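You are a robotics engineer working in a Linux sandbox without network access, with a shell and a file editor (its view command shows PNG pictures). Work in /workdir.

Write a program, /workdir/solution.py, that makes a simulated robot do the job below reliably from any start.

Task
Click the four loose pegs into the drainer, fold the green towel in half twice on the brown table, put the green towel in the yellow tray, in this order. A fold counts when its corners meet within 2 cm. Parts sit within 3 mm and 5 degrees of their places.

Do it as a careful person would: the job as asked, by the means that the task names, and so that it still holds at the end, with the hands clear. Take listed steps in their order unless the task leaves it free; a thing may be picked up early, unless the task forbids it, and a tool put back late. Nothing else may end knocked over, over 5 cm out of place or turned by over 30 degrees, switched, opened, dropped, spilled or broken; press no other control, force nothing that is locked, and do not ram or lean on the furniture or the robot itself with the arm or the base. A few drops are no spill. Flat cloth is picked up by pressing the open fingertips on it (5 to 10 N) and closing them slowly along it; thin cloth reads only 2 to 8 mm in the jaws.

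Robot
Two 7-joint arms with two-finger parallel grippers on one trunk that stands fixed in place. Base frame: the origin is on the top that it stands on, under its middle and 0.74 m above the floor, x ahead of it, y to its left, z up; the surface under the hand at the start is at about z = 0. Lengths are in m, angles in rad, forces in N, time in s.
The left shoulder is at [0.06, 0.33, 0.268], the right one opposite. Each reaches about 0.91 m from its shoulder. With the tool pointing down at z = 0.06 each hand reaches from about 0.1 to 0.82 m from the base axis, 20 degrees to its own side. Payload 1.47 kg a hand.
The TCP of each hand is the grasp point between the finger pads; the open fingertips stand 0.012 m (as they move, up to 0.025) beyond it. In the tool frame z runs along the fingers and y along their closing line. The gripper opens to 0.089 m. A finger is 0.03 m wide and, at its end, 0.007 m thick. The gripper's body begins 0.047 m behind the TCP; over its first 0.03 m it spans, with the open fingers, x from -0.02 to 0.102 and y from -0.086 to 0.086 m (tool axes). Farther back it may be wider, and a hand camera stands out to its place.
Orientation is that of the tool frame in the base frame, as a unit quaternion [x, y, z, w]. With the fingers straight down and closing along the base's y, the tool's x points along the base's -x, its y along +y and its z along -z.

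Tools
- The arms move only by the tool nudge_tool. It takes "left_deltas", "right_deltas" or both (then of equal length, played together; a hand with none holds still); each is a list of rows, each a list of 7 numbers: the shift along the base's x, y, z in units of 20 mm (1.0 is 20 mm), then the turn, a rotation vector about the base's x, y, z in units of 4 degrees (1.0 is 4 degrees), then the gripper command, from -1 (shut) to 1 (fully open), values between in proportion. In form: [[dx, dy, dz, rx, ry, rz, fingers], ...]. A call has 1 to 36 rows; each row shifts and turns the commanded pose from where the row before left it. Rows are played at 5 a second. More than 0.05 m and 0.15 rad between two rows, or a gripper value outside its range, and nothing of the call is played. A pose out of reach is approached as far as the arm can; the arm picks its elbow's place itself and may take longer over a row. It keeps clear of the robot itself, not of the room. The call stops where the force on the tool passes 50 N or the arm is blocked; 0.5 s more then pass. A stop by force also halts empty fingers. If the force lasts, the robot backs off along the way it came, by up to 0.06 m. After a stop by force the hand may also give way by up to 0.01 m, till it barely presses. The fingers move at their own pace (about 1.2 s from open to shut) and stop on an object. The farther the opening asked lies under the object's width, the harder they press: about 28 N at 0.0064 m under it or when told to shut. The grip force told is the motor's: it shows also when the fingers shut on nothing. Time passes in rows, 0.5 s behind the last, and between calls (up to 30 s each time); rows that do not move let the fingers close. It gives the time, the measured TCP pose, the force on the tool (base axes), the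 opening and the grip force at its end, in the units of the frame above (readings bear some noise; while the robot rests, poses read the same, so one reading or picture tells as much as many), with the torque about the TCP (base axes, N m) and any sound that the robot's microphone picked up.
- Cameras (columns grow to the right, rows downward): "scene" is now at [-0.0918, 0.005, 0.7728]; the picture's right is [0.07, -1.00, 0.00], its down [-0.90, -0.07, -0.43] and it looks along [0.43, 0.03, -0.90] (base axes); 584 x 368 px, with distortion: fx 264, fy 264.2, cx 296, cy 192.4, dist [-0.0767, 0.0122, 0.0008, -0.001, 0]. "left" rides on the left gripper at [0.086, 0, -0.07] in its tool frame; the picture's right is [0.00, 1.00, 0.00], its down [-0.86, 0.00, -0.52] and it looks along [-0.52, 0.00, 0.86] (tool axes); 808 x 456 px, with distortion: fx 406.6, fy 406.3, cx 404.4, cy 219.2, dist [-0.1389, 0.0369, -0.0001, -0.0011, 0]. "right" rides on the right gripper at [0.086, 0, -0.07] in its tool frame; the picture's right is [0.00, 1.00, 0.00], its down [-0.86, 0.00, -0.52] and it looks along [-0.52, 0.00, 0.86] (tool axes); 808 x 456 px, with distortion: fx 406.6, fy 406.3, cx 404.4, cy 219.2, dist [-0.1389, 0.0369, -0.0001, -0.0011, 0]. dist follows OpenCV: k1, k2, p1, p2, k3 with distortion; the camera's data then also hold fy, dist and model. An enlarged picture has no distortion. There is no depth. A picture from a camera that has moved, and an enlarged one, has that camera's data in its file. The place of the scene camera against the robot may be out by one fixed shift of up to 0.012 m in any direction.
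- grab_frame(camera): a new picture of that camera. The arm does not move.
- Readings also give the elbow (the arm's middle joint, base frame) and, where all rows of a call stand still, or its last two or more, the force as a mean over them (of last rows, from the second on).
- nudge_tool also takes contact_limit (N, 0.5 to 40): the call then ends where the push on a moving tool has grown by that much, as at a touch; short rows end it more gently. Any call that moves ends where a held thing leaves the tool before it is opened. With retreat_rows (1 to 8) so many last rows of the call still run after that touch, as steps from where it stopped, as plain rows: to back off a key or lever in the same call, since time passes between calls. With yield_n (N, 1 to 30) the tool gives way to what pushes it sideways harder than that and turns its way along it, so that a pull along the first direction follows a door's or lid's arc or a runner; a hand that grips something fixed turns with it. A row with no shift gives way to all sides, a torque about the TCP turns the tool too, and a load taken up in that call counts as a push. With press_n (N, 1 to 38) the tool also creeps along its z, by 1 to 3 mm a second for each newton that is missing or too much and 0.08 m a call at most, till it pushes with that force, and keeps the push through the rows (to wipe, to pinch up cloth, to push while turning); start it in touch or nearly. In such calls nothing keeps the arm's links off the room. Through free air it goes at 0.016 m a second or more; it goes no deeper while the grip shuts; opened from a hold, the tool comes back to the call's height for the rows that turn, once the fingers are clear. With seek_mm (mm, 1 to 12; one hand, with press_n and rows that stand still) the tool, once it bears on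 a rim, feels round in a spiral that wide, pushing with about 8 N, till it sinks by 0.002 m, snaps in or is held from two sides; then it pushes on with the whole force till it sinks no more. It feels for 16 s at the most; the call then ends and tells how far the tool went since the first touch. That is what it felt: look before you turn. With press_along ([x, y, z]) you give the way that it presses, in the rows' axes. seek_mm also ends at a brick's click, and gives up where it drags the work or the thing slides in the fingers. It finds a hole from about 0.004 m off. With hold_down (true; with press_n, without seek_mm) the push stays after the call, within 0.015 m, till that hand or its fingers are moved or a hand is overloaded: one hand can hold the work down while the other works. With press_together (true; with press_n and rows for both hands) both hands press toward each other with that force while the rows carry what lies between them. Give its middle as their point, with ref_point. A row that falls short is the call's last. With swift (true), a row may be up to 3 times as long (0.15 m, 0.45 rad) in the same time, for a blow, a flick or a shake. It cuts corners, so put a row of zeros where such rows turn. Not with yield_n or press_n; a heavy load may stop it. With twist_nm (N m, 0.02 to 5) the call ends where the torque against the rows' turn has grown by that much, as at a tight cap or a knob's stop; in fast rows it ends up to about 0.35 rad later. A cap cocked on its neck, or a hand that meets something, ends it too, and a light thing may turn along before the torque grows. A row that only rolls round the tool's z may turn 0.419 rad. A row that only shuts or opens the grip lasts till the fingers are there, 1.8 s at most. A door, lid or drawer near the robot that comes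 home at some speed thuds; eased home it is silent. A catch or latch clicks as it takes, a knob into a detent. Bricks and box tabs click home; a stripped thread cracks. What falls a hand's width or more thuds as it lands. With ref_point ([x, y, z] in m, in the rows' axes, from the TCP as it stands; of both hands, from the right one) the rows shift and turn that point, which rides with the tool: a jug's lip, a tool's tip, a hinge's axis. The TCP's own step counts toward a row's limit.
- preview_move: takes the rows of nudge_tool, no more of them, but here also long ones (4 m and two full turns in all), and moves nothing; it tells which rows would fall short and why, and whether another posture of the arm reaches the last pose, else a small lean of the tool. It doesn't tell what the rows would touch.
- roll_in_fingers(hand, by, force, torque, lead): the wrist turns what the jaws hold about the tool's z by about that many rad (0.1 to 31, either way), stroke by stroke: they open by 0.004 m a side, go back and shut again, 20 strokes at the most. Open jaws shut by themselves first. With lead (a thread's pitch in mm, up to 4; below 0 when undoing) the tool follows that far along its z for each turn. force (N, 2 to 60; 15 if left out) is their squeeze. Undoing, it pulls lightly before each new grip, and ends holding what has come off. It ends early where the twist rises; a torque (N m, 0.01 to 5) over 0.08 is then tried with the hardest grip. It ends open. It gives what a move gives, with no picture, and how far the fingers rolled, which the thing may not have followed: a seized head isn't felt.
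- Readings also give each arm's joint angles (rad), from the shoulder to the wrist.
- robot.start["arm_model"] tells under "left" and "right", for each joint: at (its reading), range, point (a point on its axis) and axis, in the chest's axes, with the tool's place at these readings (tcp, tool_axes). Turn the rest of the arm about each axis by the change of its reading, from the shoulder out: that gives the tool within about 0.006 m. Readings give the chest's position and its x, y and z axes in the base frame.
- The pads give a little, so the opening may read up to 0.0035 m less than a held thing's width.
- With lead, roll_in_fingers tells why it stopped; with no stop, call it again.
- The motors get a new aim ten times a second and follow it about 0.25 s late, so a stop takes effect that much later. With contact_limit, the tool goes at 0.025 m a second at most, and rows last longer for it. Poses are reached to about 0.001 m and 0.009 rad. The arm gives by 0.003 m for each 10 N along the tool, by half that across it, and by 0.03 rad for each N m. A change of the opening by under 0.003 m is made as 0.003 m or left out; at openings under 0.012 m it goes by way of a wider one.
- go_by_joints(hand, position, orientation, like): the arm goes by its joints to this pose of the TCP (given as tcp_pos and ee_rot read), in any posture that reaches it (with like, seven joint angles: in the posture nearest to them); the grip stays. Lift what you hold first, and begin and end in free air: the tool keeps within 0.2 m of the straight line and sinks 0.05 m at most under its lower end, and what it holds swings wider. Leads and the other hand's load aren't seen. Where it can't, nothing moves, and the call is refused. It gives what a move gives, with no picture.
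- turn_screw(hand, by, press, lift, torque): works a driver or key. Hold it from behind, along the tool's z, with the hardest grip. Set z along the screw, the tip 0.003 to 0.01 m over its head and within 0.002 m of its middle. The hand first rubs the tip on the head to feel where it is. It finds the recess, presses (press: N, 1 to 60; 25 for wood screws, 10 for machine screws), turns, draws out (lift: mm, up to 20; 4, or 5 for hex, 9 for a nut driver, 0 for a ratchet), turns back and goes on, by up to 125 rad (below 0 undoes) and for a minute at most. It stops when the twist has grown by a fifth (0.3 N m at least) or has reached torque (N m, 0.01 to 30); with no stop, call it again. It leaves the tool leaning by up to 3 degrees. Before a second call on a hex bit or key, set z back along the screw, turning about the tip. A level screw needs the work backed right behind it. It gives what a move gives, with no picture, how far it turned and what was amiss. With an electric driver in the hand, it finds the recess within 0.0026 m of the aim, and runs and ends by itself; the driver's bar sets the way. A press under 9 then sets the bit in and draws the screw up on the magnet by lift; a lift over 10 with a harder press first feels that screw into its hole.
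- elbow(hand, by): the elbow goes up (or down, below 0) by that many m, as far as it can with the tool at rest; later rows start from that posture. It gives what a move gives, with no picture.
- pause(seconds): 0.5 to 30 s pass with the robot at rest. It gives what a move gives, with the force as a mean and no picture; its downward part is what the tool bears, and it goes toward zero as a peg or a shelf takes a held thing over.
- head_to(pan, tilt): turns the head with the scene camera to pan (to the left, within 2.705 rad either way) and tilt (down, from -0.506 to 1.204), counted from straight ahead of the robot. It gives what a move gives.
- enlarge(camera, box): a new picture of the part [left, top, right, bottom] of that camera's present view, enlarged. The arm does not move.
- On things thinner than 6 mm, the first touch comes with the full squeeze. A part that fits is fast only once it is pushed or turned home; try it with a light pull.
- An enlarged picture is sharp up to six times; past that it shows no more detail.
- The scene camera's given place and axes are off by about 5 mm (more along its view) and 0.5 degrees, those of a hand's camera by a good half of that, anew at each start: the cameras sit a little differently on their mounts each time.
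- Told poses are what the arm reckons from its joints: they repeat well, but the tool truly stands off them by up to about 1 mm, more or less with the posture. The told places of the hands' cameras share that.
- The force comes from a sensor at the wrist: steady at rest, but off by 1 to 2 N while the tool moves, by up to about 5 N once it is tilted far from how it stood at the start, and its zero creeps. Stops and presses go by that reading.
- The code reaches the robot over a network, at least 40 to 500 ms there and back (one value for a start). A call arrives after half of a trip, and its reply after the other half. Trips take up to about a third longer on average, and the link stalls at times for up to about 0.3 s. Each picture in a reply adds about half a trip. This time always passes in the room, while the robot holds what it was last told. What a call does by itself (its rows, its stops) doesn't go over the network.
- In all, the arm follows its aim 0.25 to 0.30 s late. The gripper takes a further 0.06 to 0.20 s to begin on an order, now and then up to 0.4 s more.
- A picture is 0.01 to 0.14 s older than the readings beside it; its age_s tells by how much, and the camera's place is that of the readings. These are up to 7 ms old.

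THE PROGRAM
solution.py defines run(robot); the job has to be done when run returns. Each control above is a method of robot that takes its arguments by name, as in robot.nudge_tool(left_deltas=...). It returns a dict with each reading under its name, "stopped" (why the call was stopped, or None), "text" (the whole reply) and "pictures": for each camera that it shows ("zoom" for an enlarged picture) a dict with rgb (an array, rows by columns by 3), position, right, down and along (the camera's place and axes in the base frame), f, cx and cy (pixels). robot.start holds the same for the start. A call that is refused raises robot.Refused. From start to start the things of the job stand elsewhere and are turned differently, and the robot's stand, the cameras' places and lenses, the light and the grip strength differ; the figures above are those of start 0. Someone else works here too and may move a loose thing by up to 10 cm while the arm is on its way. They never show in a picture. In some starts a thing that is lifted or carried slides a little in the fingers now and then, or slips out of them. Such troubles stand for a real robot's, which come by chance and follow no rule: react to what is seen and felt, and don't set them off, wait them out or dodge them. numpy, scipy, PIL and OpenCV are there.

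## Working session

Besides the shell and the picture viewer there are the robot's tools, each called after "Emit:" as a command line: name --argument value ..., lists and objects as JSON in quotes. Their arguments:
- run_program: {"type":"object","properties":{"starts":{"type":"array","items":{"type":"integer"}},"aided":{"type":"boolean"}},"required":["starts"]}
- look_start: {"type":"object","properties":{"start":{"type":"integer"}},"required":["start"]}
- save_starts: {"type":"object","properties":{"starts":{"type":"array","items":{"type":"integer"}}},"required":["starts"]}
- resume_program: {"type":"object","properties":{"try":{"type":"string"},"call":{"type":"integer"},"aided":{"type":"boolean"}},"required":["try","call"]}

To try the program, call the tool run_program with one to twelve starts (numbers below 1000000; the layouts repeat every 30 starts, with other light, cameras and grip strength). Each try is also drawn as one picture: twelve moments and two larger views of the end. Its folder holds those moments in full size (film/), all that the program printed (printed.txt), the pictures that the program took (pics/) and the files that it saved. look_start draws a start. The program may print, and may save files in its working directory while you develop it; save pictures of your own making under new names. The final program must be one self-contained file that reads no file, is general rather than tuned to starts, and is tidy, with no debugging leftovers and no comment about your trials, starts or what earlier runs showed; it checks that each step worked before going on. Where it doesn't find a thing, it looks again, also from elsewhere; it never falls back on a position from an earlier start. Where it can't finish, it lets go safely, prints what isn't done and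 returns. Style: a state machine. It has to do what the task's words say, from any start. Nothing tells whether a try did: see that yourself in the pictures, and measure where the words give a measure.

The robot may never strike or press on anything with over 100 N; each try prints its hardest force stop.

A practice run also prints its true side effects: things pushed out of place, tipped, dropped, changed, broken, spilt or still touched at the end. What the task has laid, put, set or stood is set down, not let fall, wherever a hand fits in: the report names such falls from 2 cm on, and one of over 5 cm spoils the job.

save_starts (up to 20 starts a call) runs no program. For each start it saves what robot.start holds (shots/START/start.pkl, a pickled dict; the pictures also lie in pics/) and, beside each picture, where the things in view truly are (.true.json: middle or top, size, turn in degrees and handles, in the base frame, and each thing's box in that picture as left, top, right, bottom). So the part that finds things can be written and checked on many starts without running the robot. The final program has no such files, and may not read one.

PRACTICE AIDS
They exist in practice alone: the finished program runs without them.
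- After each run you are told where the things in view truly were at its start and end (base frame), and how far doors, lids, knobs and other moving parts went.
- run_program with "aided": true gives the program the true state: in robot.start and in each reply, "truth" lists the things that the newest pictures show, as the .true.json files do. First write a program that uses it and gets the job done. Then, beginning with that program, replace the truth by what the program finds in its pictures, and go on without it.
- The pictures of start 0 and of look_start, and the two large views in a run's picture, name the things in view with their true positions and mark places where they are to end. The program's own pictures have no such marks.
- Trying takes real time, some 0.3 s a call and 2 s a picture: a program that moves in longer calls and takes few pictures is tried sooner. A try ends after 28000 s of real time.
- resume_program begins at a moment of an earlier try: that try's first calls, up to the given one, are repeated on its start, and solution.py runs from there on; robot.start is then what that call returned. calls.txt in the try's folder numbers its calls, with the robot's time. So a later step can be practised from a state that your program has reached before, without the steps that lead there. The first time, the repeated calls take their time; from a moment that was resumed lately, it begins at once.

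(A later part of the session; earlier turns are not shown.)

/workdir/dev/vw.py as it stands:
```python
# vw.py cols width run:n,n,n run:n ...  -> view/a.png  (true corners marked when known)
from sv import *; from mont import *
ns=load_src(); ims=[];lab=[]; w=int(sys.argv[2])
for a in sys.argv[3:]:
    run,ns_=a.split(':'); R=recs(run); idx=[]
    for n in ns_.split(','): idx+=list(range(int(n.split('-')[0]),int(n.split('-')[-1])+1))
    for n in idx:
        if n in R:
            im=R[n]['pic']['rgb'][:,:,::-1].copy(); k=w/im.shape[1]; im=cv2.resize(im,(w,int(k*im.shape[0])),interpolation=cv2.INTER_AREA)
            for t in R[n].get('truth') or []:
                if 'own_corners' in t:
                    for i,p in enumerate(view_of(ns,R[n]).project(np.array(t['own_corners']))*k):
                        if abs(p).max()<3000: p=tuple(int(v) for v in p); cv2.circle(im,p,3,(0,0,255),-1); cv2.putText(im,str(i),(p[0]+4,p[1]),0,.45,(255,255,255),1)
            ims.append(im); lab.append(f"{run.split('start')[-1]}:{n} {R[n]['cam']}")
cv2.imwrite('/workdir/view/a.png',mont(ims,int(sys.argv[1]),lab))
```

```bash
cd /workdir; python dev/sq.py 073 t; python dev/rounds.py 073 | tail -30
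```

```text
420 room[v23] SZ[v25] n w2.0 T[v28] n w3.6 O[v30] s273 E[v31] h20 IRON h19 w2.4 O[v34] s330 SZ[v35] h0 w2.4 h0 w0.0 h0 w3.2 O[v40] s350 SZ[v41] n w4.0 h5 w1.6 h4 w11.6 O[v46] s336 SZ[v47] n w3.2 h5 w2.4 O[v51] s368 SZ[v52] h1 w2.4 h1 w2.4 O[v56] s402 E[v57] h0 w2.4 O[v59] s350 SZ[v60] x0/z1 f1 x2/z1 f2 w2.4/2.4 F1[v67] draw_back[v68] o22 o20 F2[v70] o19 carry[v78] o23 check_towel[v83] towel_done[v84] tidy_up[v84]
421 room[v23] SZ[v25] n w4.5 T[v28] h3 w2.6 O[v30] s356 E[v31] h0 w2.6 O[v33] s300 SZ[v34] h1 w2.6 h2 w2.6 O[v38] s351 SZ[v39] x0/z1 f0 x0/z1 f0 w2.9/2.6 F1[v46] draw_back[v47] o22 o22 o20 F2[v50] o18 carry[v58] o24 check_towel[v63] towel_done[v64] tidy_up[v64]
422 room[v23] SZ[v25] n w2.6 T[v28] h2 w2.3 O[v30] s345 E[v31] h0 w0.7 h0 w4.0 O[v34] s354 SZ[v35] n w4.0 n T[v39] n w2.3 O[v41] s321 SZ[v42] n w7.9 SZ[v45] h16 IRON h15 w2.3 h5 w2.3 O[v50] s411 E[v51] h9 IRON h1 w2.3 O[v54] s352 SZ[v55] h3 w2.3 h3 w2.3 O[v59] s350 SZ[v60] x0/z1 f2 x6/z9 f0 w2.3/2.3 F1[v67] draw_back[v68] o22 o18 F2[v70] o18 carry[v78] o26 check_towel[v83] towel_done[v84] tidy_up[v84]
423 room[v23] SZ[v25] n w5.9 T[v28] h0 w2.3 O[v30] s370 SZ[v31] n w2.9 h3 w2.3 O[v35] s332 SZ[v36] h0 w2.3 h2 w2.3 O[v40] s352 SZ[v41] x5/z1 f1 x0/z1 f0 w2.3/2.3 F1[v48] draw_back[v49] o20 F2[v50] o18 carry[v60] o22 check_towel[v65] !the_towel_in_the_tray! PD[v66] room[v67] SZ[v68] h0 h1 h0 w2.0 T[v73] NOTAIL SZ[v74] n n n w1.6 n w7.9 T[v80] n w3.2 O[v82] s323 E[v83] h0 w2.3 O[v85] s324 SZ[v86] n w3.2 h1 w2.3 O[v90] s347 SZ[v91] h1 w2.3 h4 w2.3 O[v95] s399 SZ[v96] n w2.3 h0 w2.3 O[v100] s337 SZ[v101] h3 w2.3 h6 w2.3 O[v105] s354 SZ[v106] x0/z1 f0 x0/z5 f0 w2.3/2.3 F1[v113] draw_back[v114] o14 F2[v115] o15 carry[v124] o16 check_towel[v129] towel_done[v130] tidy_up[v130]
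424 room[v23] SZ[v25] h0 none n w4.0 T[v30] n w11.6 O[v32] s360 SZ[v33] n w8.0 T[v36] n w3.2 O[v38] s265 SZ[v39] h0 w2.4 h0 w2.4 O[v43] s354 SZ[v44] x2/z6 f0 x0/z8 f0 h1 w2.4 h0 w2.4 O[v53] s340 SZ[v54] x0/z1 f1 x0/z1 f0 h1 w2.4 h1 w2.4 O[v63] s350 SZ[v64] x0/z5 f0 x0/z13 f0 w2.4/2.4 F1[v71] draw_back[v72] o23 o22 o19 F2[v75] o18 carry[v84] o22 check_towel[v89] towel_done[v90] tidy_up[v90]
425 room[v23] SZ[v25] n w7.7 T[v28] h0 w3.2 O[v30] s335 SZ[v31] none n w9.0 SZ[v35] h10 IRON h7 w2.9 h2 w2.9 O[v40] s305 E[v41] h0 w3.2 O[v43] s365 SZ[v44] h1 w2.6 h3 w2.6 O[v48] s352 SZ[v49] x0/z4 f0 x0/z1 f2 w2.6/2.6 F1[v56] draw_back[v57] o24 o21 o18 F2[v60] o18 carry[v69] o24 check_towel[v74] towel_done[v75] tidy_up[v75]
426 room[v23] SZ[v25] n w6.8 T[v28] n w2.8 O[v30] s268 SZ[v31] n w2.8 T[v34] n w1.9 O[v36] s384 E[v37] h0 w2.5 O[v39] s328 SZ[v40] h5 w2.5 h8 IRON h5 w2.5 O[v45] s349 SZ[v46] x0/z5 f0 x0/z1 f0 w2.5/2.5 F1[v53] draw_back[v54] o22 o20 o18 F2[v57] o19 !the_towel's_end_is_not! PD[v61] room[v62] SZ[v63] h0 w2.5 h1 w6.5 O[v67] s365 SZ[v68] h0 w2.5 T[v71] n w2.8 O[v73] s400 E[v74] h2 w2.5 O[v76] s342 SZ[v77] x10/z11 f1 x1/z8 f0 h3 w2.5 h0 w2.5 O[v86] s348 SZ[v87] x0/z1 f0 x0/z1 f0 w2.8/2.5 F1[v94] draw_back[v95] o20 o20 o18 F2[v98] o18 !the_towel's_end_is_not! PD[v102] room[v103] SZ[v104] h1 w2.5 h0 w6.8 O[v108] s372
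427 room[v23] SZ[v25] h0 w3.0 T[v28] h0 w3.0 O[v30] s390 E[v31] n SZ[v33] h18 IRON h19 w3.3 n T[v38] h18 IRON h23 w5.6 O[v41] s357 SZ[v42] n w7.8 T[v45] n w3.0 O[v47] s321 E[v48] h1 w1.9 O[v50] s349 SZ[v51] n w3.0 h3 w0.0 h0 w0.0 h1 w6.7 O[v57] s331 !the_towel_slipped_out! PD[v57] room[v58] SZ[v59] h1 w2.2 T[v62] h0 w2.2 O[v64] s386 E[v65] h5 w2.2 O[v67] s319 SZ[v68] x0/z3 f0 x5/z3 f8 IRON f6 none h1 w2.2 none T[v79] h14 IRON n w3.3 O[v82] s409 E[v83] none SZ[v85] n w4.1 none T[v89] h3 w2.2 O[v91] s367
428 room[v23] SZ[v25] n w5.9 T[v28] n n w2.8 O[v31] s355 E[v32] SZ[v33] h1 w2.5 none T[v37] none NOTAIL SZ[v39] h0 w2.5 T[v42] n w5.6 O[v44] s392 E[v45] h1 w2.5 O[v47] s351 SZ[v48] n w3.6 T[v51] n w2.8 O[v53] s374 E[v54] h22 IRON h20 w2.5 O[v57] s329 SZ[v58] n w5.3 SZ[v61] h1 w2.8 T[v64] h2 w2.5 O[v66] s408 E[v67] h0 w2.5 O[v69] s346 SZ[v70] x1/z7 f0 x0/z1 f0 h3 w2.5 h0 w2.5 O[v79] s353 SZ[v80] x11/z13 f8 x1/z3 f1 h4 w2.5 h8 IRON h1 w2.5 O[v90] s352 SZ[v91] x0/z3 f0 x0/z1 f0 w2.5/0.0 SZ[v98] x0/z3 f0 x0/z1 f0 h3 w2.5 h0 w2.5 O[v107] s351
429 !the_peg_met_its_socket's! room[v26] SZ[v28] n w2.8 T[v31] h0 w2.5 O[v33] s355 E[v34] h1 w2.5 O[v36] s351 SZ[v37] x13/z1 f7 x0/z1 f1 h0 w2.5 h1 w2.5 O[v46] s343 SZ[v47] x0/z11 f0 x0/z1 f0 w2.5/2.5 F1[v54] draw_back[v55] o26 o22 o12 F2[v58] o11 !the_towel's_end_is_not! PD[v62] room[v63] SZ[v64] h9 IRON h12 w2.5 T[v68] h0 w2.8 O[v70] s351 SZ[v71] h0 w2.5 h2 w2.5 O[v75] s349 SZ[v76] x0/z2 f0 x3/z1 f2 w2.5/2.5 F1[v83] draw_back[v84] o24 o22 o20 F2[v87] o20 carry[v96] o25 check_towel[v101] towel_done[v102] tidy_up[v102]
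430 room[v23] SZ[v25] n w4.4 T[v28] n w2.4 O[v30] s334 E[v31] SZ[v32] n w12.4 SZ[v35] h0 w2.4 T[v38] n w7.6 O[v40] s326 SZ[v41] h3 w2.4 h3 w2.4 O[v45] s347 SZ[v46] x0/z6 f0 x0/z1 f0 w2.4/2.4 F1[v53] draw_back[v54] o23 o24 o21 o18 F2[v58] o18 carry[v66] o24 check_towel[v71] towel_done[v72] tidy_up[v72]
431 room[v23] SZ[v25] h0 w3.6 T[v28] h1 w2.9 O[v30] s323 E[v31] SZ[v32] h3 w2.3 T[v35] h17 IRON h11 w2.3 O[v38] s393 E[v39] h0 w2.3 O[v41] s349 SZ[v42] x0/z1 f0 x6/z17 f0 w2.3/2.3 F1[v49] draw_back[v50] o22 o20 F2[v52] o18 carry[v61] o18 check_towel[v66] towel_done[v67] tidy_up[v67]
h1 T h1 O                          50>75(159)
h1 T h1 O E h1 O                   45>75(-291) 54>77(-322) 40>84(119)
h1 T h1 O E n                      19>60(-726)
h1 T n1 O E h1 O                   59>89(190)
h1 T n3 O                          57>84(132)
h1 T n3 O E h1 O                   29>42(-586)
h1 ear h1 O                        55>42(305) 77>87(57) 85>86(56) 84>86(54) 50>58(157) 79>86(51) 75>79(213) 74>87(52) 84>85(76) 75>85(61) 84>85(53)
h1 ear h3 O                        52>59(246)
h2 T h1 O E                        20>40(201)
h2 ear nT h3 O                     60>34(-631)
n1 T h1 O E h1 O                   20>84(198)
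n1 T h1 O E h2 O                   18>41(405)
n1 T n1 O E h1 O                   38>84(182)
n1 T n2 O E h1 O                   19>55(433)
n1 ear h1 O                        39>58(151) 48>84(112) 63>50(211) 58>79(103)
n1 ear h3 O PD                     39>45(-403)
n2 T h1 O E h1 O                   22>77(170)
n2 T n1 O E                        20>55(239)
n2 T n1 O E h1 O                   42>55(-482)
n2 T n3 O                          24>39(383)
n2 ear h3 O                        42>39(233)
n2 ear nT n1 O                     41>50(280)
n3                                 50>50(207) 32>32(197) 55>54(-350) 55>57(160)
n3 T h1 O                          23>48(185) 22>32(274)
n3 T n1 O                          39>75(289) 22>38(259)
n3 T n1 O E                        20>48(-745)
n3 T n1 O E h1 O                   34>39(-516)
x 1/0.0                            87>83(-44)
x h1 2nd none T n2 O E none        75>63(-174)
x h1 ear h1 O                      79>82(161) 82>86(78) 89>85(81) 77>86(-218) 86>87(-137) 84>87(84)
```

```bash
cd /workdir && grep -n -A70 "state fold_once" runs/073_start429/log.txt | grep -v elbow | cut -c1-230 | tail -62
```

```text
189-c366 t616 v73 ear left [0.4045,0.327] 0.3434 0.9899 0.02067 true#2 1mm z0.001
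190-c366 t616 v73 ear left [0.217,0.309] 0.3498 0.8584 0.177 true#3 93mm z0.004
191-c366 t616 v73 ear left [0.4045,0.327] 0.207 0.9648 0.1279 true#2 1mm z0.001
192-c366 t616 v73 ear left [0.217,0.309] 0.2271 0.573 0.4314 true#3 93mm z0.004
193-c369 t620 v74 corner left ([0.4035,0.327] -2.218 1.732) ([0.3516,0.3061] -1.482) 0 true#2 1mm z0.001
194-c375 t631 v74 nipped (left) (0.0255 0.0036 0.0064) w (0.0025) ([0.3519,0.306,0.0264])
195-c375 t631 v74 second [0.436,-0.045] True -0.116
196-c378 t636 v75 corner right ([0.434,-0.043] 2.455 1.832) ([0.3786,-0.0315] 1.605) 0.001672 true#1 1mm z0.001
197-c384 t649 v75 nipped (right) (0.0256 0.0067 0.0073) w (0.0025) ([0.3799,-0.031,0.0264])
198-c384 t649 v75 state open_up 1203
199-c386 t655 v75 stretch 0.3488 (0.0025 0.0025) {left:True right:True} {left:0 right:0.001672}
200-c389 t663 v76   TRUTH [[0.446,-0.057,0.001],[0.285,-0.06,0.004],[0.273,0.312,0.004],[0.441,0.313,0.002]] open 0.73 top 0.041 tcp ([0.268,0.2939,0.048] [0.2594,-0.046,0.0483])
201-c389 t663 v76 tilt 2.807
202-c390 t665 v76 state size_up 1248
203-c394 t671 v77   TRUTH [[0.445,-0.057,0.001],[0.278,-0.06,0.003],[0.269,0.312,0.003],[0.441,0.313,0.002]] open 0.8 top 0.008 tcp ([0.3604,0.505,0.2598] [0.3602,-0.2553,0.2604])
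204-c396 t674 v78   TRUTH [[0.445,-0.057,0.001],[0.278,-0.06,0.003],[0.269,0.312,0.003],[0.441,0.313,0.002]] open 0.8 top 0.008 tcp ([0.458,0.2084,0.3993] [0.3602,-0.2546,0.2604])
205-c397 t677 v78 edge ([0.449,0.1267] 1.59 [0.3786,0.3136]) 0.08543 {left:0 right:0.001672}
206-c400 t681 v79 tray now [0.,-0.] 0.003657
207-c403 t685 v80 outside corner left [0.4413,0.3124] (0 true#3 1mm z0.002)
--
214:c421 t715 v83 state fold_once 1312
215-c425 t727 v84 state draw_back 1347
216-c432 t737 v85 end left [0.3583,0.3794]
217-c432 t737 v85 overhang 0.024
218-c432 t737 v85   TRUTH [[0.318,0.014,0.005],[0.303,0.018,0.011],[0.308,0.382,0.017],[0.312,0.378,0.016]] open 0.49 top 0.029 tcp ([0.3253,0.3497,0.1751] [0.4233,0.0264,0.0372])
219-c435 t739 v86 end left [0.3583,0.3774]
220-c435 t739 v86 overhang 0.022
221-c435 t739 v86   TRUTH [[0.318,0.011,0.004],[0.303,0.015,0.011],[0.31,0.381,0.02],[0.314,0.376,0.018]] open 0.5 top 0.029 tcp ([0.3252,0.3497,0.1751] [0.4232,0.0232,0.0372])
222-c438 t741 v87 end left [0.3603,0.3754]
223-c438 t741 v87 overhang 0.02
224-c438 t741 v87   TRUTH [[0.318,0.008,0.004],[0.303,0.013,0.01],[0.311,0.377,0.028],[0.315,0.373,0.024]] open 0.5 top 0.028 tcp ([0.3242,0.3497,0.1749] [0.4233,0.0204,0.0361])
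225-c440 t745 v87 state fold_twice 1388
226-c445 t752 v88   TRUTH [[0.318,0.009,0.005],[0.303,0.013,0.01],[0.311,0.377,0.028],[0.315,0.373,0.024]] open 0.51 top 0.028 tcp ([0.4704,0.2952,0.3996] [0.3596,-0.2554,0.2604])
227-c445 t752 v88 box ([0.3764,0.1518] 1.543 [0.3093,0.1472]) width 0.1411
228-c448 t756 v89 end left [0.3614,0.3751]
229-c448 t756 v89 overhang 0.02
230-c455 t769 v90 end held 0.0028
231-c456 t769 v91   TRUTH [[0.318,0.009,0.005],[0.303,0.013,0.01],[0.312,0.371,0.04],[0.316,0.366,0.033]] open 0.5 top 0.045 tcp ([0.3613,0.372,0.0465] [0.3597,-0.255,0.2604])
232-c460 t779 v92 end right [0.36,0.1939]
233-c460 t779 v92 excess 0.01119
234-c460 t779 v92   TRUTH [[0.322,0.193,0.005],[0.308,0.198,0.012],[0.316,0.535,0.117],[0.32,0.533,0.109]] open 0.47 top 0.12 tcp ([0.3657,0.5356,0.125] [0.3309,0.2263,0.1753])
235-c463 t781 v93 end right [0.3601,0.2093]
236-c463 t781 v93 excess -0.004184
237-c463 t781 v93   TRUTH [[0.322,0.208,0.005],[0.308,0.213,0.012],[0.318,0.54,0.118],[0.322,0.538,0.111]] open 0.46 top 0.122 tcp ([0.3666,0.5397,0.1271] [0.3323,0.2263,0.1752])
238-c469 t795 v95   TRUTH [[0.322,0.208,0.005],[0.311,0.214,0.014],[0.311,0.212,0.028],[0.314,0.219,0.026]] open 0.25 top 0.032 tcp ([0.3601,0.2086,0.0376] [0.3598,-0.2552,0.2605])
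239-c472 t799 v96   TRUTH [[0.322,0.208,0.002],[0.31,0.212,0.006],[0.312,0.202,0.007],[0.315,0.211,0.008]] open 0.25 top 0.032 tcp ([0.36,0.1679,0.0678] [0.3598,-0.2551,0.2604])
240-c472 t799 v96 state carry 1490
241-c475 t803 v97   TRUTH [[0.322,0.208,0.002],[0.31,0.212,0.006],[0.312,0.202,0.007],[0.315,0.211,0.008]] open 0.25 top 0.032 tcp ([0.4702,0.2948,0.3998] [0.3602,-0.2551,0.2603])
242-c475 t803 v97 box ([0.3808,0.252] 1.571 [0.105,0.1425]) width 0.1425
243-c478 t807 v98 end left [0.3805,0.3805]
244-c478 t807 v98 overhang 0.025
245-c485 t821 v99 end held 0.0031
246-c486 t821 v100   TRUTH [[0.322,0.207,0.002],[0.31,0.211,0.005],[0.312,0.201,0.006],[0.311,0.216,0.008]] open 0.24 top 0.053 tcp ([0.3802,0.3782,0.0415] [0.3602,-0.2549,0.2603])
247-c489 t828 v101   TRUTH [[0.326,0.369,0.009],[0.316,0.372,0.013],[0.306,0.381,0.009],[0.303,0.398,0.011]] open 0.26 top 0.04 tcp ([0.368,0.5592,0.0366] [0.3602,-0.2549,0.2603])
248-c491 t833 v101 state check_towel 1573
249-c495 t838 v102 packet ([0.3741,0.4696] -1.553 [0.1953,0.1372]) 0.03057 -0.01713 False
250-c495 t838 v102   TRUTH [[0.326,0.369,0.009],[0.316,0.372,0.013],[0.306,0.38,0.008],[0.302,0.398,0.011]] open 0.28 top 0.028 tcp ([0.4396,0.5213,0.33] [0.3602,-0.2549,0.2603])
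251-c495 t838 v102 state towel_done 1579
252-c495 t838 v102 state tidy_up 1579
253-c496 t838 v103 tray now [0.042,0.173] 1.207
254-c500 t847 v103 rim [0.3675,0.6122,0.036] 0.003657 0.0028 [-0.2,0.,0.]
255-c508 t865 v104 tray now [0.0008,0.0007] 0
```

```bash
cd /workdir && for f in runs/07[0-3]_start*/log.txt; do echo -n "$f: "; grep -h -E "end held|packet|SETBACK" $f | grep -v "peg" | cut -d' ' -f4- | cut -c1-70 | tr '\n' '|'; echo; done | grep held | sed 's/end held//g; s#runs/##; s#/log.txt##' | cut -c1-260; cd dev; python vw.py 3 640 073_start429:97-102
```

```text
072_start364: SETBACK the towel's end does not lie on the tray's rim| 0.0028| 0.0052|packet ([0.3714,-0.5485] 1.6 [0.1932,0.1315]) 0.02756 -0.02619 False|
072_start396:  0.0024| 0.0048|packet ([0.3494,0.6335] -1.537 [0.1904,0.1457]) 0.0309 -0.02226 False|
072_start398: SETBACK stopped in row 6 (right hand): the held thing left the tool; t|
072_start403:  0.0028| 0.0044|packet ([0.3685,-0.4505] 1.571 [0.189,0.134]) 0.02805 -0.03217 False|
072_start405:  0.0029| 0.0072|packet ([0.3712,-0.553] 1.537 [0.1914,0.1364]) 0.02844 -0.02621 False|
072_start406:  0.0025| 0.0048|packet ([0.3687,0.2521] -1.559 [0.1906,0.132]) 0.02688 -0.03208 False|
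072_start412:  0.0012|SETBACK the towel slipped out|
072_start416:  0.0024| 0.0043|packet ([0.3646,-0.4576] 1.589 [0.1896,0.1335]) 0.0287 -0.02867 False|
072_start417: SETBACK stopped in row 6 (left hand): the held thing left the tool; th|
073_start420:  0.0024| 0.0048|packet ([0.3655,0.4271] -1.545 [0.1894,0.1332]) 0.0297 -0.02879 False|
073_start421:  0.0026| 0.0064|packet ([0.3759,0.4858] -1.582 [0.192,0.1312]) 0.03112 -0.02511 False|
073_start422:  0.0026| 0.005|packet ([0.3633,0.4003] -1.571 [0.188,0.132]) 0.03013 -0.03025 False|
073_start423:  0.0023| 0.0137|packet ([0.3628,0.3378] -1.616 [0.199,0.1348]) 0.02783 -0.01381 True|SETBACK the towel in the tray is not neatly folded| 0.0029| 0.0043|packet ([0.3683,0.3535] -1.571 [0.188,0.13]) 0.02646 -0.03377 False|
073_start424:  0.0028| 0.0072|packet ([0.3723,-0.5543] 1.571 [0.189,0.131]) 0.02739 -0.0277 False|
073_start425:  0.0029| 0.0045|packet ([0.3683,-0.356] 1.571 [0.195,0.139]) 0.03249 -0.02978 False|
073_start426:  0.0115|SETBACK the towel's end is not held by both its layers, lying flat| 0.0019|SETBACK the towel's end is not held by both its layers, lying flat|
073_start429:  0.002|SETBACK the towel's end is not held by both its layers, lying flat| 0.0028| 0.0031|packet ([0.3741,0.4696] -1.553 [0.1953,0.1372]) 0.03057 -0.01713 False|
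073_start430:  0.0024| 0.0052|packet ([0.3437,0.6702] -1.609 [0.1902,0.1326]) 0.02901 -0.02634 False|
073_start431:  0.0029| 0.0127|packet ([0.3712,0.3364] -1.595 [0.1858,0.1349]) 0.02645 -0.03052 False|
```

View /workdir/view/a.png

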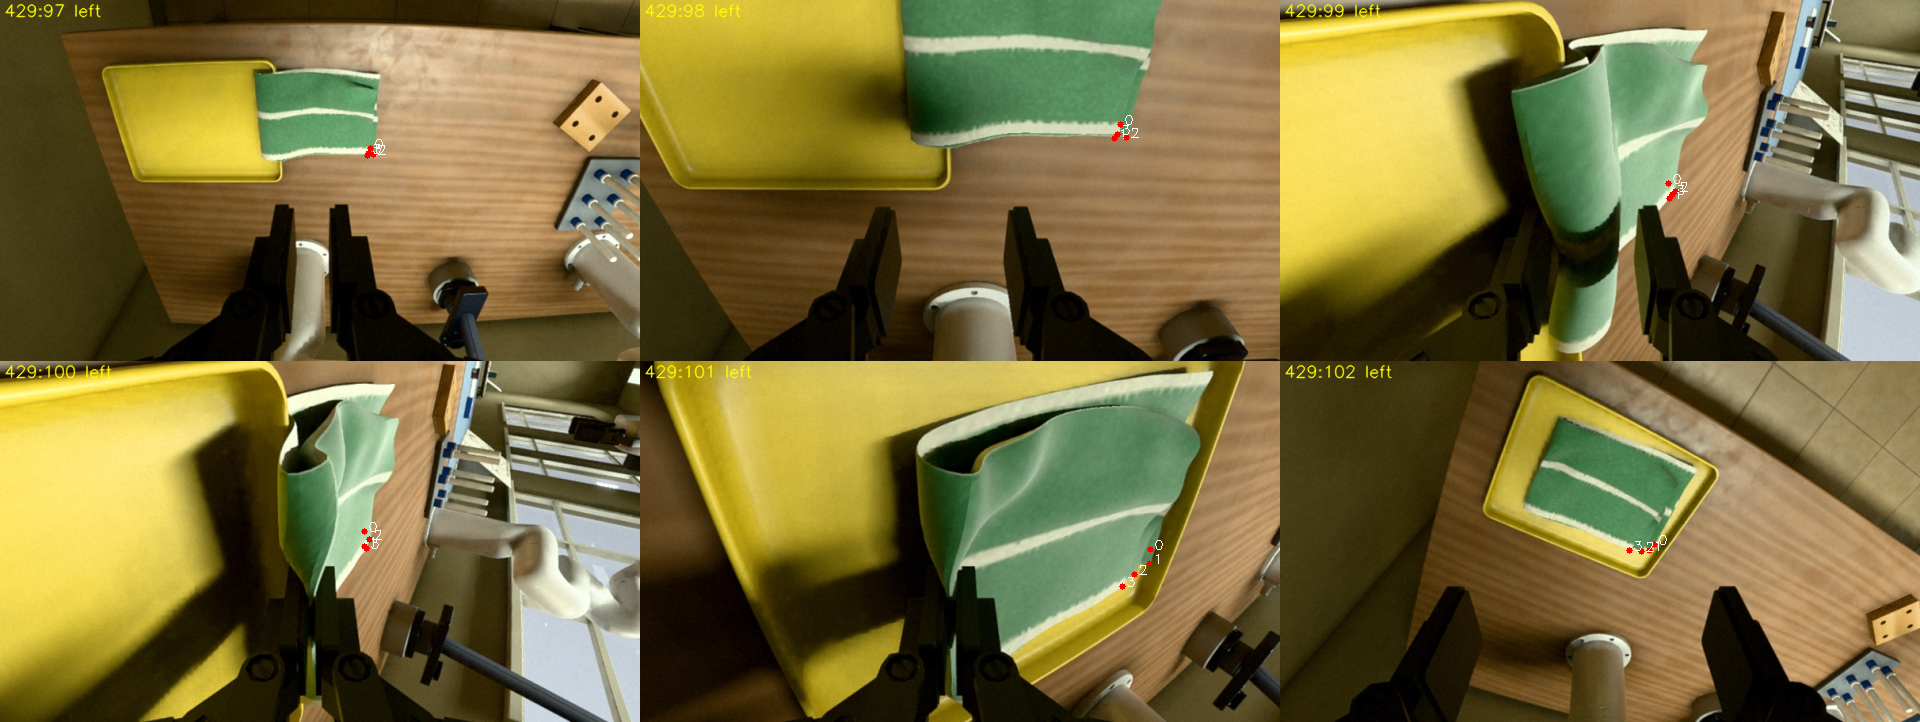

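```bash
cd /workdir && for s in 426 429; do echo == $s; grep -E -A22 "state fold_once" runs/073_start$s/log.txt | grep -E "overhang|TRUTH|held|box|state|SETB" | cut -c1-150 | head -42; done; cd dev; python vw.py 3 640 073_start426:56,59-61,100-102 073_start429:60-62
```

```text
== 426
c284 t461 v53 state fold_once 945
c288 t472 v54 state draw_back 972
c295 t481 v55 overhang 0.0215
c295 t481 v55   TRUTH [[0.303,0.162,0.001],[0.294,0.172,0.013],[0.292,0.535,0.012],[0.295,0.529,0.008]] open 0.48 top 0.029 tcp ([0.3025,0.5031,0.1749
c298 t483 v56 overhang 0.0205
c298 t483 v56   TRUTH [[0.301,0.16,0.001],[0.291,0.17,0.013],[0.293,0.532,0.018],[0.297,0.527,0.013]] open 0.48 top 0.029 tcp ([0.3025,0.5031,0.1749] 
c301 t485 v57 overhang 0.0185
c301 t485 v57   TRUTH [[0.3,0.157,0.001],[0.291,0.167,0.013],[0.295,0.53,0.02],[0.298,0.525,0.015]] open 0.49 top 0.028 tcp ([0.3037,0.504,0.1747] [0.
c303 t489 v57 state fold_twice 1008
c308 t495 v58   TRUTH [[0.299,0.158,0.001],[0.289,0.168,0.012],[0.295,0.53,0.02],[0.298,0.525,0.015]] open 0.5 top 0.026 tcp ([0.4525,0.4447,0.3997] [
c308 t495 v58 box ([0.3586,0.3065] 1.55 [0.3048,0.1433]) width 0.1369
c311 t498 v59 overhang 0.019
c318 t511 v60 end held 0.0115
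c319 t511 v61   TRUTH [[0.299,0.158,0.001],[0.289,0.168,0.012],[0.299,0.526,0.036],[0.301,0.518,0.029]] open 0.49 top 0.04 tcp ([0.3423,0.5252,0.0468]
c319 t511 v61 SETBACK the towel's end is not held by both its layers, lying flat
c319 t511 v61 state put_down 1035
c320 t511 v62   TRUTH [[0.299,0.158,0.001],[0.289,0.168,0.012],[0.299,0.526,0.036],[0.301,0.518,0.029]] open 0.49 top 0.04 tcp ([0.3423,0.5252,0.0468]
c325 t516 v62 state make_room 1048
c496 t821 v94 state fold_once 1670
c500 t834 v95 state draw_back 1705
c507 t844 v96 overhang 0.0205
c507 t844 v96   TRUTH [[0.295,0.529,0.006],[0.295,0.529,0.01],[0.283,0.171,0.008],[0.288,0.173,0.004]] open 0.48 top 0.032 tcp ([0.3016,0.5038,0.1746]
c510 t846 v97 overhang 0.0205
c510 t846 v97   TRUTH [[0.296,0.531,0.008],[0.295,0.53,0.012],[0.284,0.168,0.008],[0.289,0.17,0.004]] open 0.48 top 0.036 tcp ([0.3023,0.5038,0.1745] 
c513 t848 v98 overhang 0.0175
c513 t848 v98   TRUTH [[0.299,0.532,0.016],[0.299,0.531,0.022],[0.284,0.165,0.008],[0.289,0.167,0.004]] open 0.49 top 0.04 tcp ([0.3012,0.5032,0.1756]
c515 t851 v98 state fold_twice 1753
c520 t859 v99   TRUTH [[0.299,0.532,0.016],[0.299,0.531,0.022],[0.283,0.165,0.008],[0.288,0.167,0.004]] open 0.5 top 0.04 tcp ([0.4522,0.4442,0.3999] 
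c520 t859 v99 box ([0.3568,0.307] 1.538 [0.3056,0.1457]) width 0.141
c523 t862 v100 overhang 0.0175
c530 t886 v101 end held 0.0019
c531 t886 v102   TRUTH [[0.299,0.515,0.028],[0.296,0.51,0.032],[0.283,0.165,0.008],[0.288,0.167,0.004]] open 0.47 top 0.043 tcp ([0.3462,0.525,0.0465]
c531 t886 v102 SETBACK the towel's end is not held by both its layers, lying flat
c531 t886 v102 state put_down 1814
c532 t886 v103   TRUTH [[0.299,0.515,0.028],[0.296,0.51,0.032],[0.283,0.165,0.008],[0.288,0.167,0.004]] open 0.47 top 0.043 tcp ([0.3462,0.525,0.0465]
c537 t892 v103 state make_room 1832
== 429
c268 t437 v54 state fold_once 785
c272 t449 v55 state draw_back 823
c279 t460 v56 overhang 0.026
c279 t460 v56   TRUTH [[0.313,0.384,0.026],[0.313,0.371,0.011],[0.311,0.01,0.001],[0.305,0.016,0.004]] open 0.5 top 0.029 tcp ([0.3236,0.3491,0.1752] 
c282 t462 v57 overhang 0.0225
c282 t462 v57   TRUTH [[0.315,0.379,0.034],[0.314,0.37,0.014],[0.311,0.008,0.001],[0.305,0.014,0.004]] open 0.5 top 0.034 tcp ([0.3238,0.3492,0.1744] 
c285 t465 v58 overhang 0.0115
c285 t465 v58   TRUTH [[0.317,0.36,0.045],[0.317,0.37,0.022],[0.311,0.006,0.001],[0.305,0.011,0.004]] open 0.48 top 0.045 tcp ([0.3235,0.3495,0.1754] 
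c287 t469 v58 state fold_twice 868
c292 t476 v59   TRUTH [[0.317,0.36,0.045],[0.317,0.37,0.022],[0.311,0.006,0.001],[0.304,0.012,0.004]] open 0.49 top 0.045 tcp ([0.4692,0.2957,0.3996] 
c292 t476 v59 box ([0.3806,0.153] 1.554 [0.3054,0.15]) width 0.141
c295 t481 v60 overhang 0.011
c302 t496 v61 end held 0.002
c303 t496 v62   TRUTH [[0.318,0.316,0.008],[0.322,0.368,0.029],[0.311,0.006,0.001],[0.304,0.012,0.004]] open 0.48 top 0.033 tcp ([0.3698,0.3731,0.0461
c303 t496 v62 SETBACK the towel's end is not held by both its layers, lying flat
c303 t496 v62 state put_down 902
c304 t496 v63   TRUTH [[0.318,0.316,0.008],[0.322,0.368,0.029],[0.311,0.006,0.001],[0.304,0.012,0.004]] open 0.48 top 0.033 tcp ([0.3698,0.3731,0.0461
c309 t503 v63 state make_room 919
c421 t715 v83 state fold_once 1312
c425 t727 v84 state draw_back 1347
c432 t737 v85 overhang 0.024
c432 t737 v85   TRUTH [[0.318,0.014,0.005],[0.303,0.018,0.011],[0.308,0.382,0.017],[0.312,0.378,0.016]] open 0.49 top 0.029 tcp ([0.3253,0.3497,0.1751
c435 t739 v86 overhang 0.022
c435 t739 v86   TRUTH [[0.318,0.011,0.004],[0.303,0.015,0.011],[0.31,0.381,0.02],[0.314,0.376,0.018]] open 0.5 top 0.029 tcp ([0.3252,0.3497,0.1751] [
c438 t741 v87 overhang 0.02
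c438 t741 v87   TRUTH [[0.318,0.008,0.004],[0.303,0.013,0.01],[0.311,0.377,0.028],[0.315,0.373,0.024]] open 0.5 top 0.028 tcp ([0.3242,0.3497,0.1749] 
c440 t745 v87 state fold_twice 1388
c445 t752 v88   TRUTH [[0.318,0.009,0.005],[0.303,0.013,0.01],[0.311,0.377,0.028],[0.315,0.373,0.024]] open 0.51 top 0.028 tcp ([0.4704,0.2952,0.3996]
c445 t752 v88 box ([0.3764,0.1518] 1.543 [0.3093,0.1472]) width 0.1411
c448 t756 v89 overhang 0.02
c455 t769 v90 end held 0.0028
c456 t769 v91   TRUTH [[0.318,0.009,0.005],[0.303,0.013,0.01],[0.312,0.371,0.04],[0.316,0.366,0.033]] open 0.5 top 0.045 tcp ([0.3613,0.372,0.0465] [0
c460 t779 v92   TRUTH [[0.322,0.193,0.005],[0.308,0.198,0.012],[0.316,0.535,0.117],[0.32,0.533,0.109]] open 0.47 top 0.12 tcp ([0.3657,0.5356,0.125] [
```

View /workdir/view/a.png

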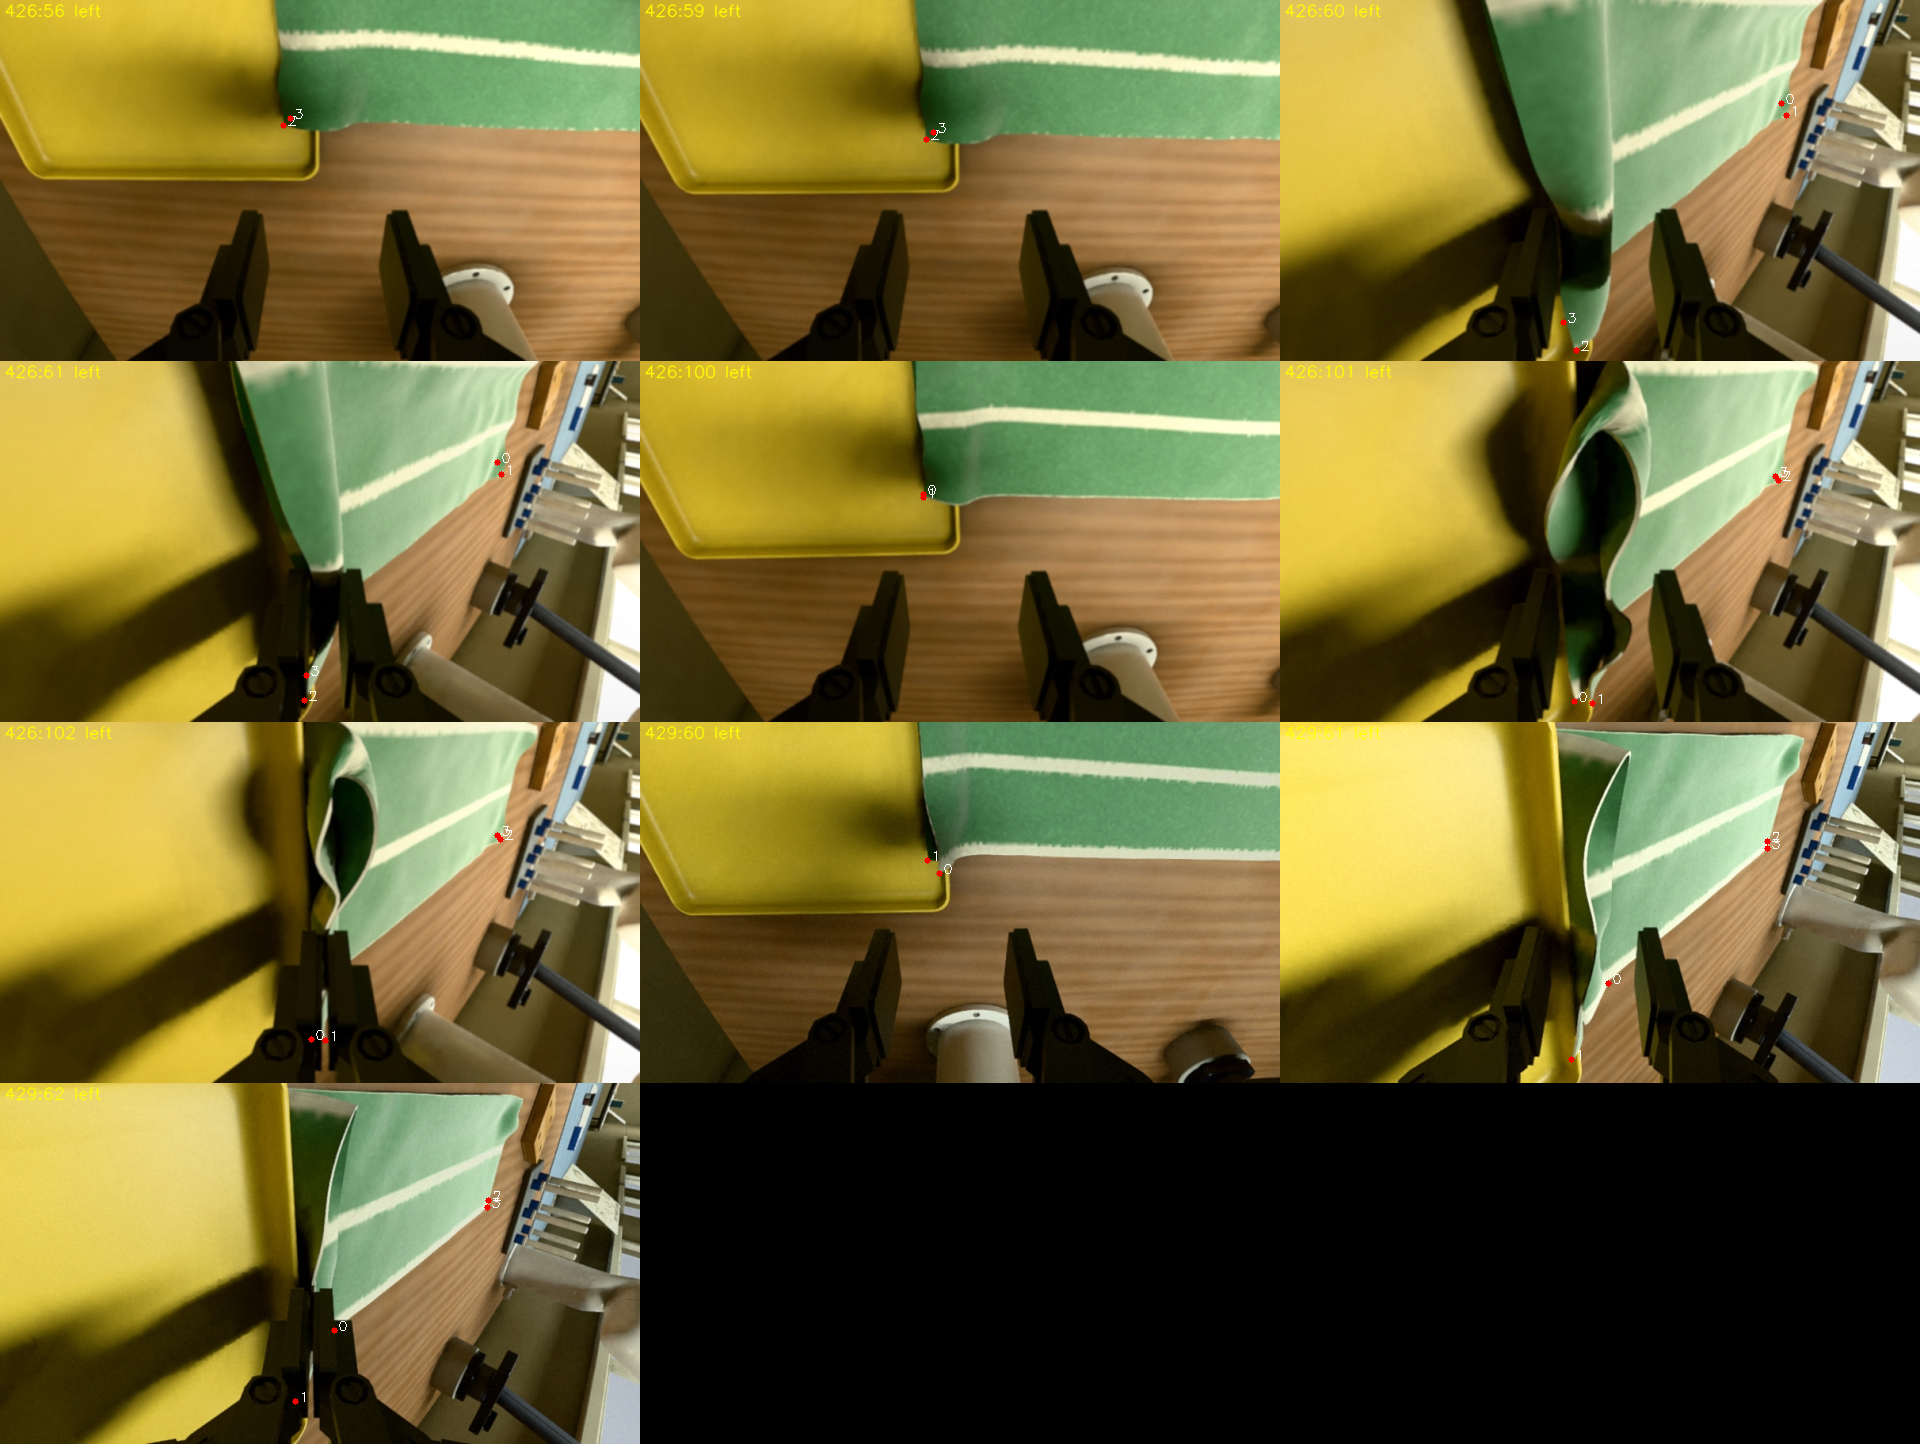

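```bash
cd /workdir && cat > dev/endtab.py <<'EOF'
import sys,glob,re,numpy as np
out=[]
for r in sys.argv[1:]:
  for f in sorted(glob.glob(f'/workdir/runs/{r}_start*/log.txt')):
    L=open(f).read().split('\n'); st=None; seq=[]
    for i,l in enumerate(L):
        p=l.split()
        if len(p)<4: continue
        if p[3]=='state':
            st=p[4]
            if st=='draw_back': seq=[]
        if st in('draw_back',) and p[3]=='overhang' and 'TRUTH' in L[i+1]:
            c=np.array(eval(L[i+1].split()[4])); side=np.sign(eval(L[i-1].split()[5])[1]-c[:,1].mean()); k=np.argsort(-side*c[:,1])[:2]
            z=sorted(c[k,2]); seq.append(f"{float(p[4])*1000:.0f}({z[0]*1000:.0f},{z[1]*1000:.0f})")
        if st=='fold_twice' and p[3:5]==['end','held']:
            print(f.split('/')[-2],p[2],' '.join(seq),'held',p[5]); out.append(f"{f.split('/')[-2]}:{p[2][1:]}")
        if st in('draw_back','fold_twice') and p[3]=='SETBACK': print('    ',f.split('/')[-2],' '.join(seq),' '.join(p[4:]))
open('/tmp/endviews','w').write(' '.join(out))
EOF
python dev/endtab.py 068 069 072 073; python dev/endtab.py 073 >/dev/null; cd dev; python vw.py 4 480 $(cat /tmp/endviews)
```

```text
069_start360 v51 12(35,37) held 0.0024
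069_start361 v57 20(17,23) held 0.0029
069_start362 v66 9(35,37) held 0.0023
069_start364 v54 12(35,40) held 0.0028
069_start365 v62 13(28,31) held 0.0026
     069_start368 19(12,22) stopped in row 9 (left hand): the arm was blocked (forearm on something outside); the commanded pose is now the measured one
069_start369 v72 12(23,35) held 0.0028
069_start371 v77 16(14,21) held 0.0028
069_start376 v61 16(23,24) held 0.0025
069_start380 v46 12(34,35) held 0.0023
     072_start363  the towel's end does not lie on the tray's rim
     072_start364  the towel's end does not lie on the tray's rim
072_start364 v90 12(29,40) held 0.0028
072_start396 v55 12(22,28) held 0.0024
072_start403 v77 12(29,32) held 0.0028
072_start405 v54 14(32,39) held 0.0029
072_start406 v53 14(24,30) held 0.0025
     072_start407  the towel's end does not lie on the tray's rim
     072_start407  the towel's end does not lie on the tray's rim
072_start412 v96 8(25,36) held 0.0012
     072_start412 8(25,36) the towel slipped out
072_start416 v77 14(22,25) held 0.0024
073_start420 v73 22(19,25) 20(23,29) held 0.0024
073_start421 v53 22(8,12) 22(21,23) 20(25,27) held 0.0026
073_start422 v73 22(18,23) 18(21,26) held 0.0026
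073_start423 v53 20(26,26) held 0.0023
073_start423 v118 14(21,23) held 0.0029
073_start424 v78 23(6,18) 22(12,26) 19(13,27) held 0.0028
073_start425 v63 24(20,21) 21(22,23) 18(25,26) held 0.0029
073_start426 v60 22(8,12) 20(13,18) 18(15,20) held 0.0115
     073_start426 22(8,12) 20(13,18) 18(15,20) the towel's end is not held by both its layers, lying flat
073_start426 v101 20(6,10) 20(8,12) 18(16,22) held 0.0019
     073_start426 20(6,10) 20(8,12) 18(16,22) the towel's end is not held by both its layers, lying flat
073_start429 v61 26(11,26) 22(14,34) 12(22,45) held 0.002
     073_start429 26(11,26) 22(14,34) 12(22,45) the towel's end is not held by both its layers, lying flat
073_start429 v90 24(16,17) 22(18,20) 20(24,28) held 0.0028
073_start430 v61 23(7,15) 24(19,23) 21(23,26) 18(26,28) held 0.0024
073_start431 v55 22(15,18) 20(20,23) held 0.0029
```

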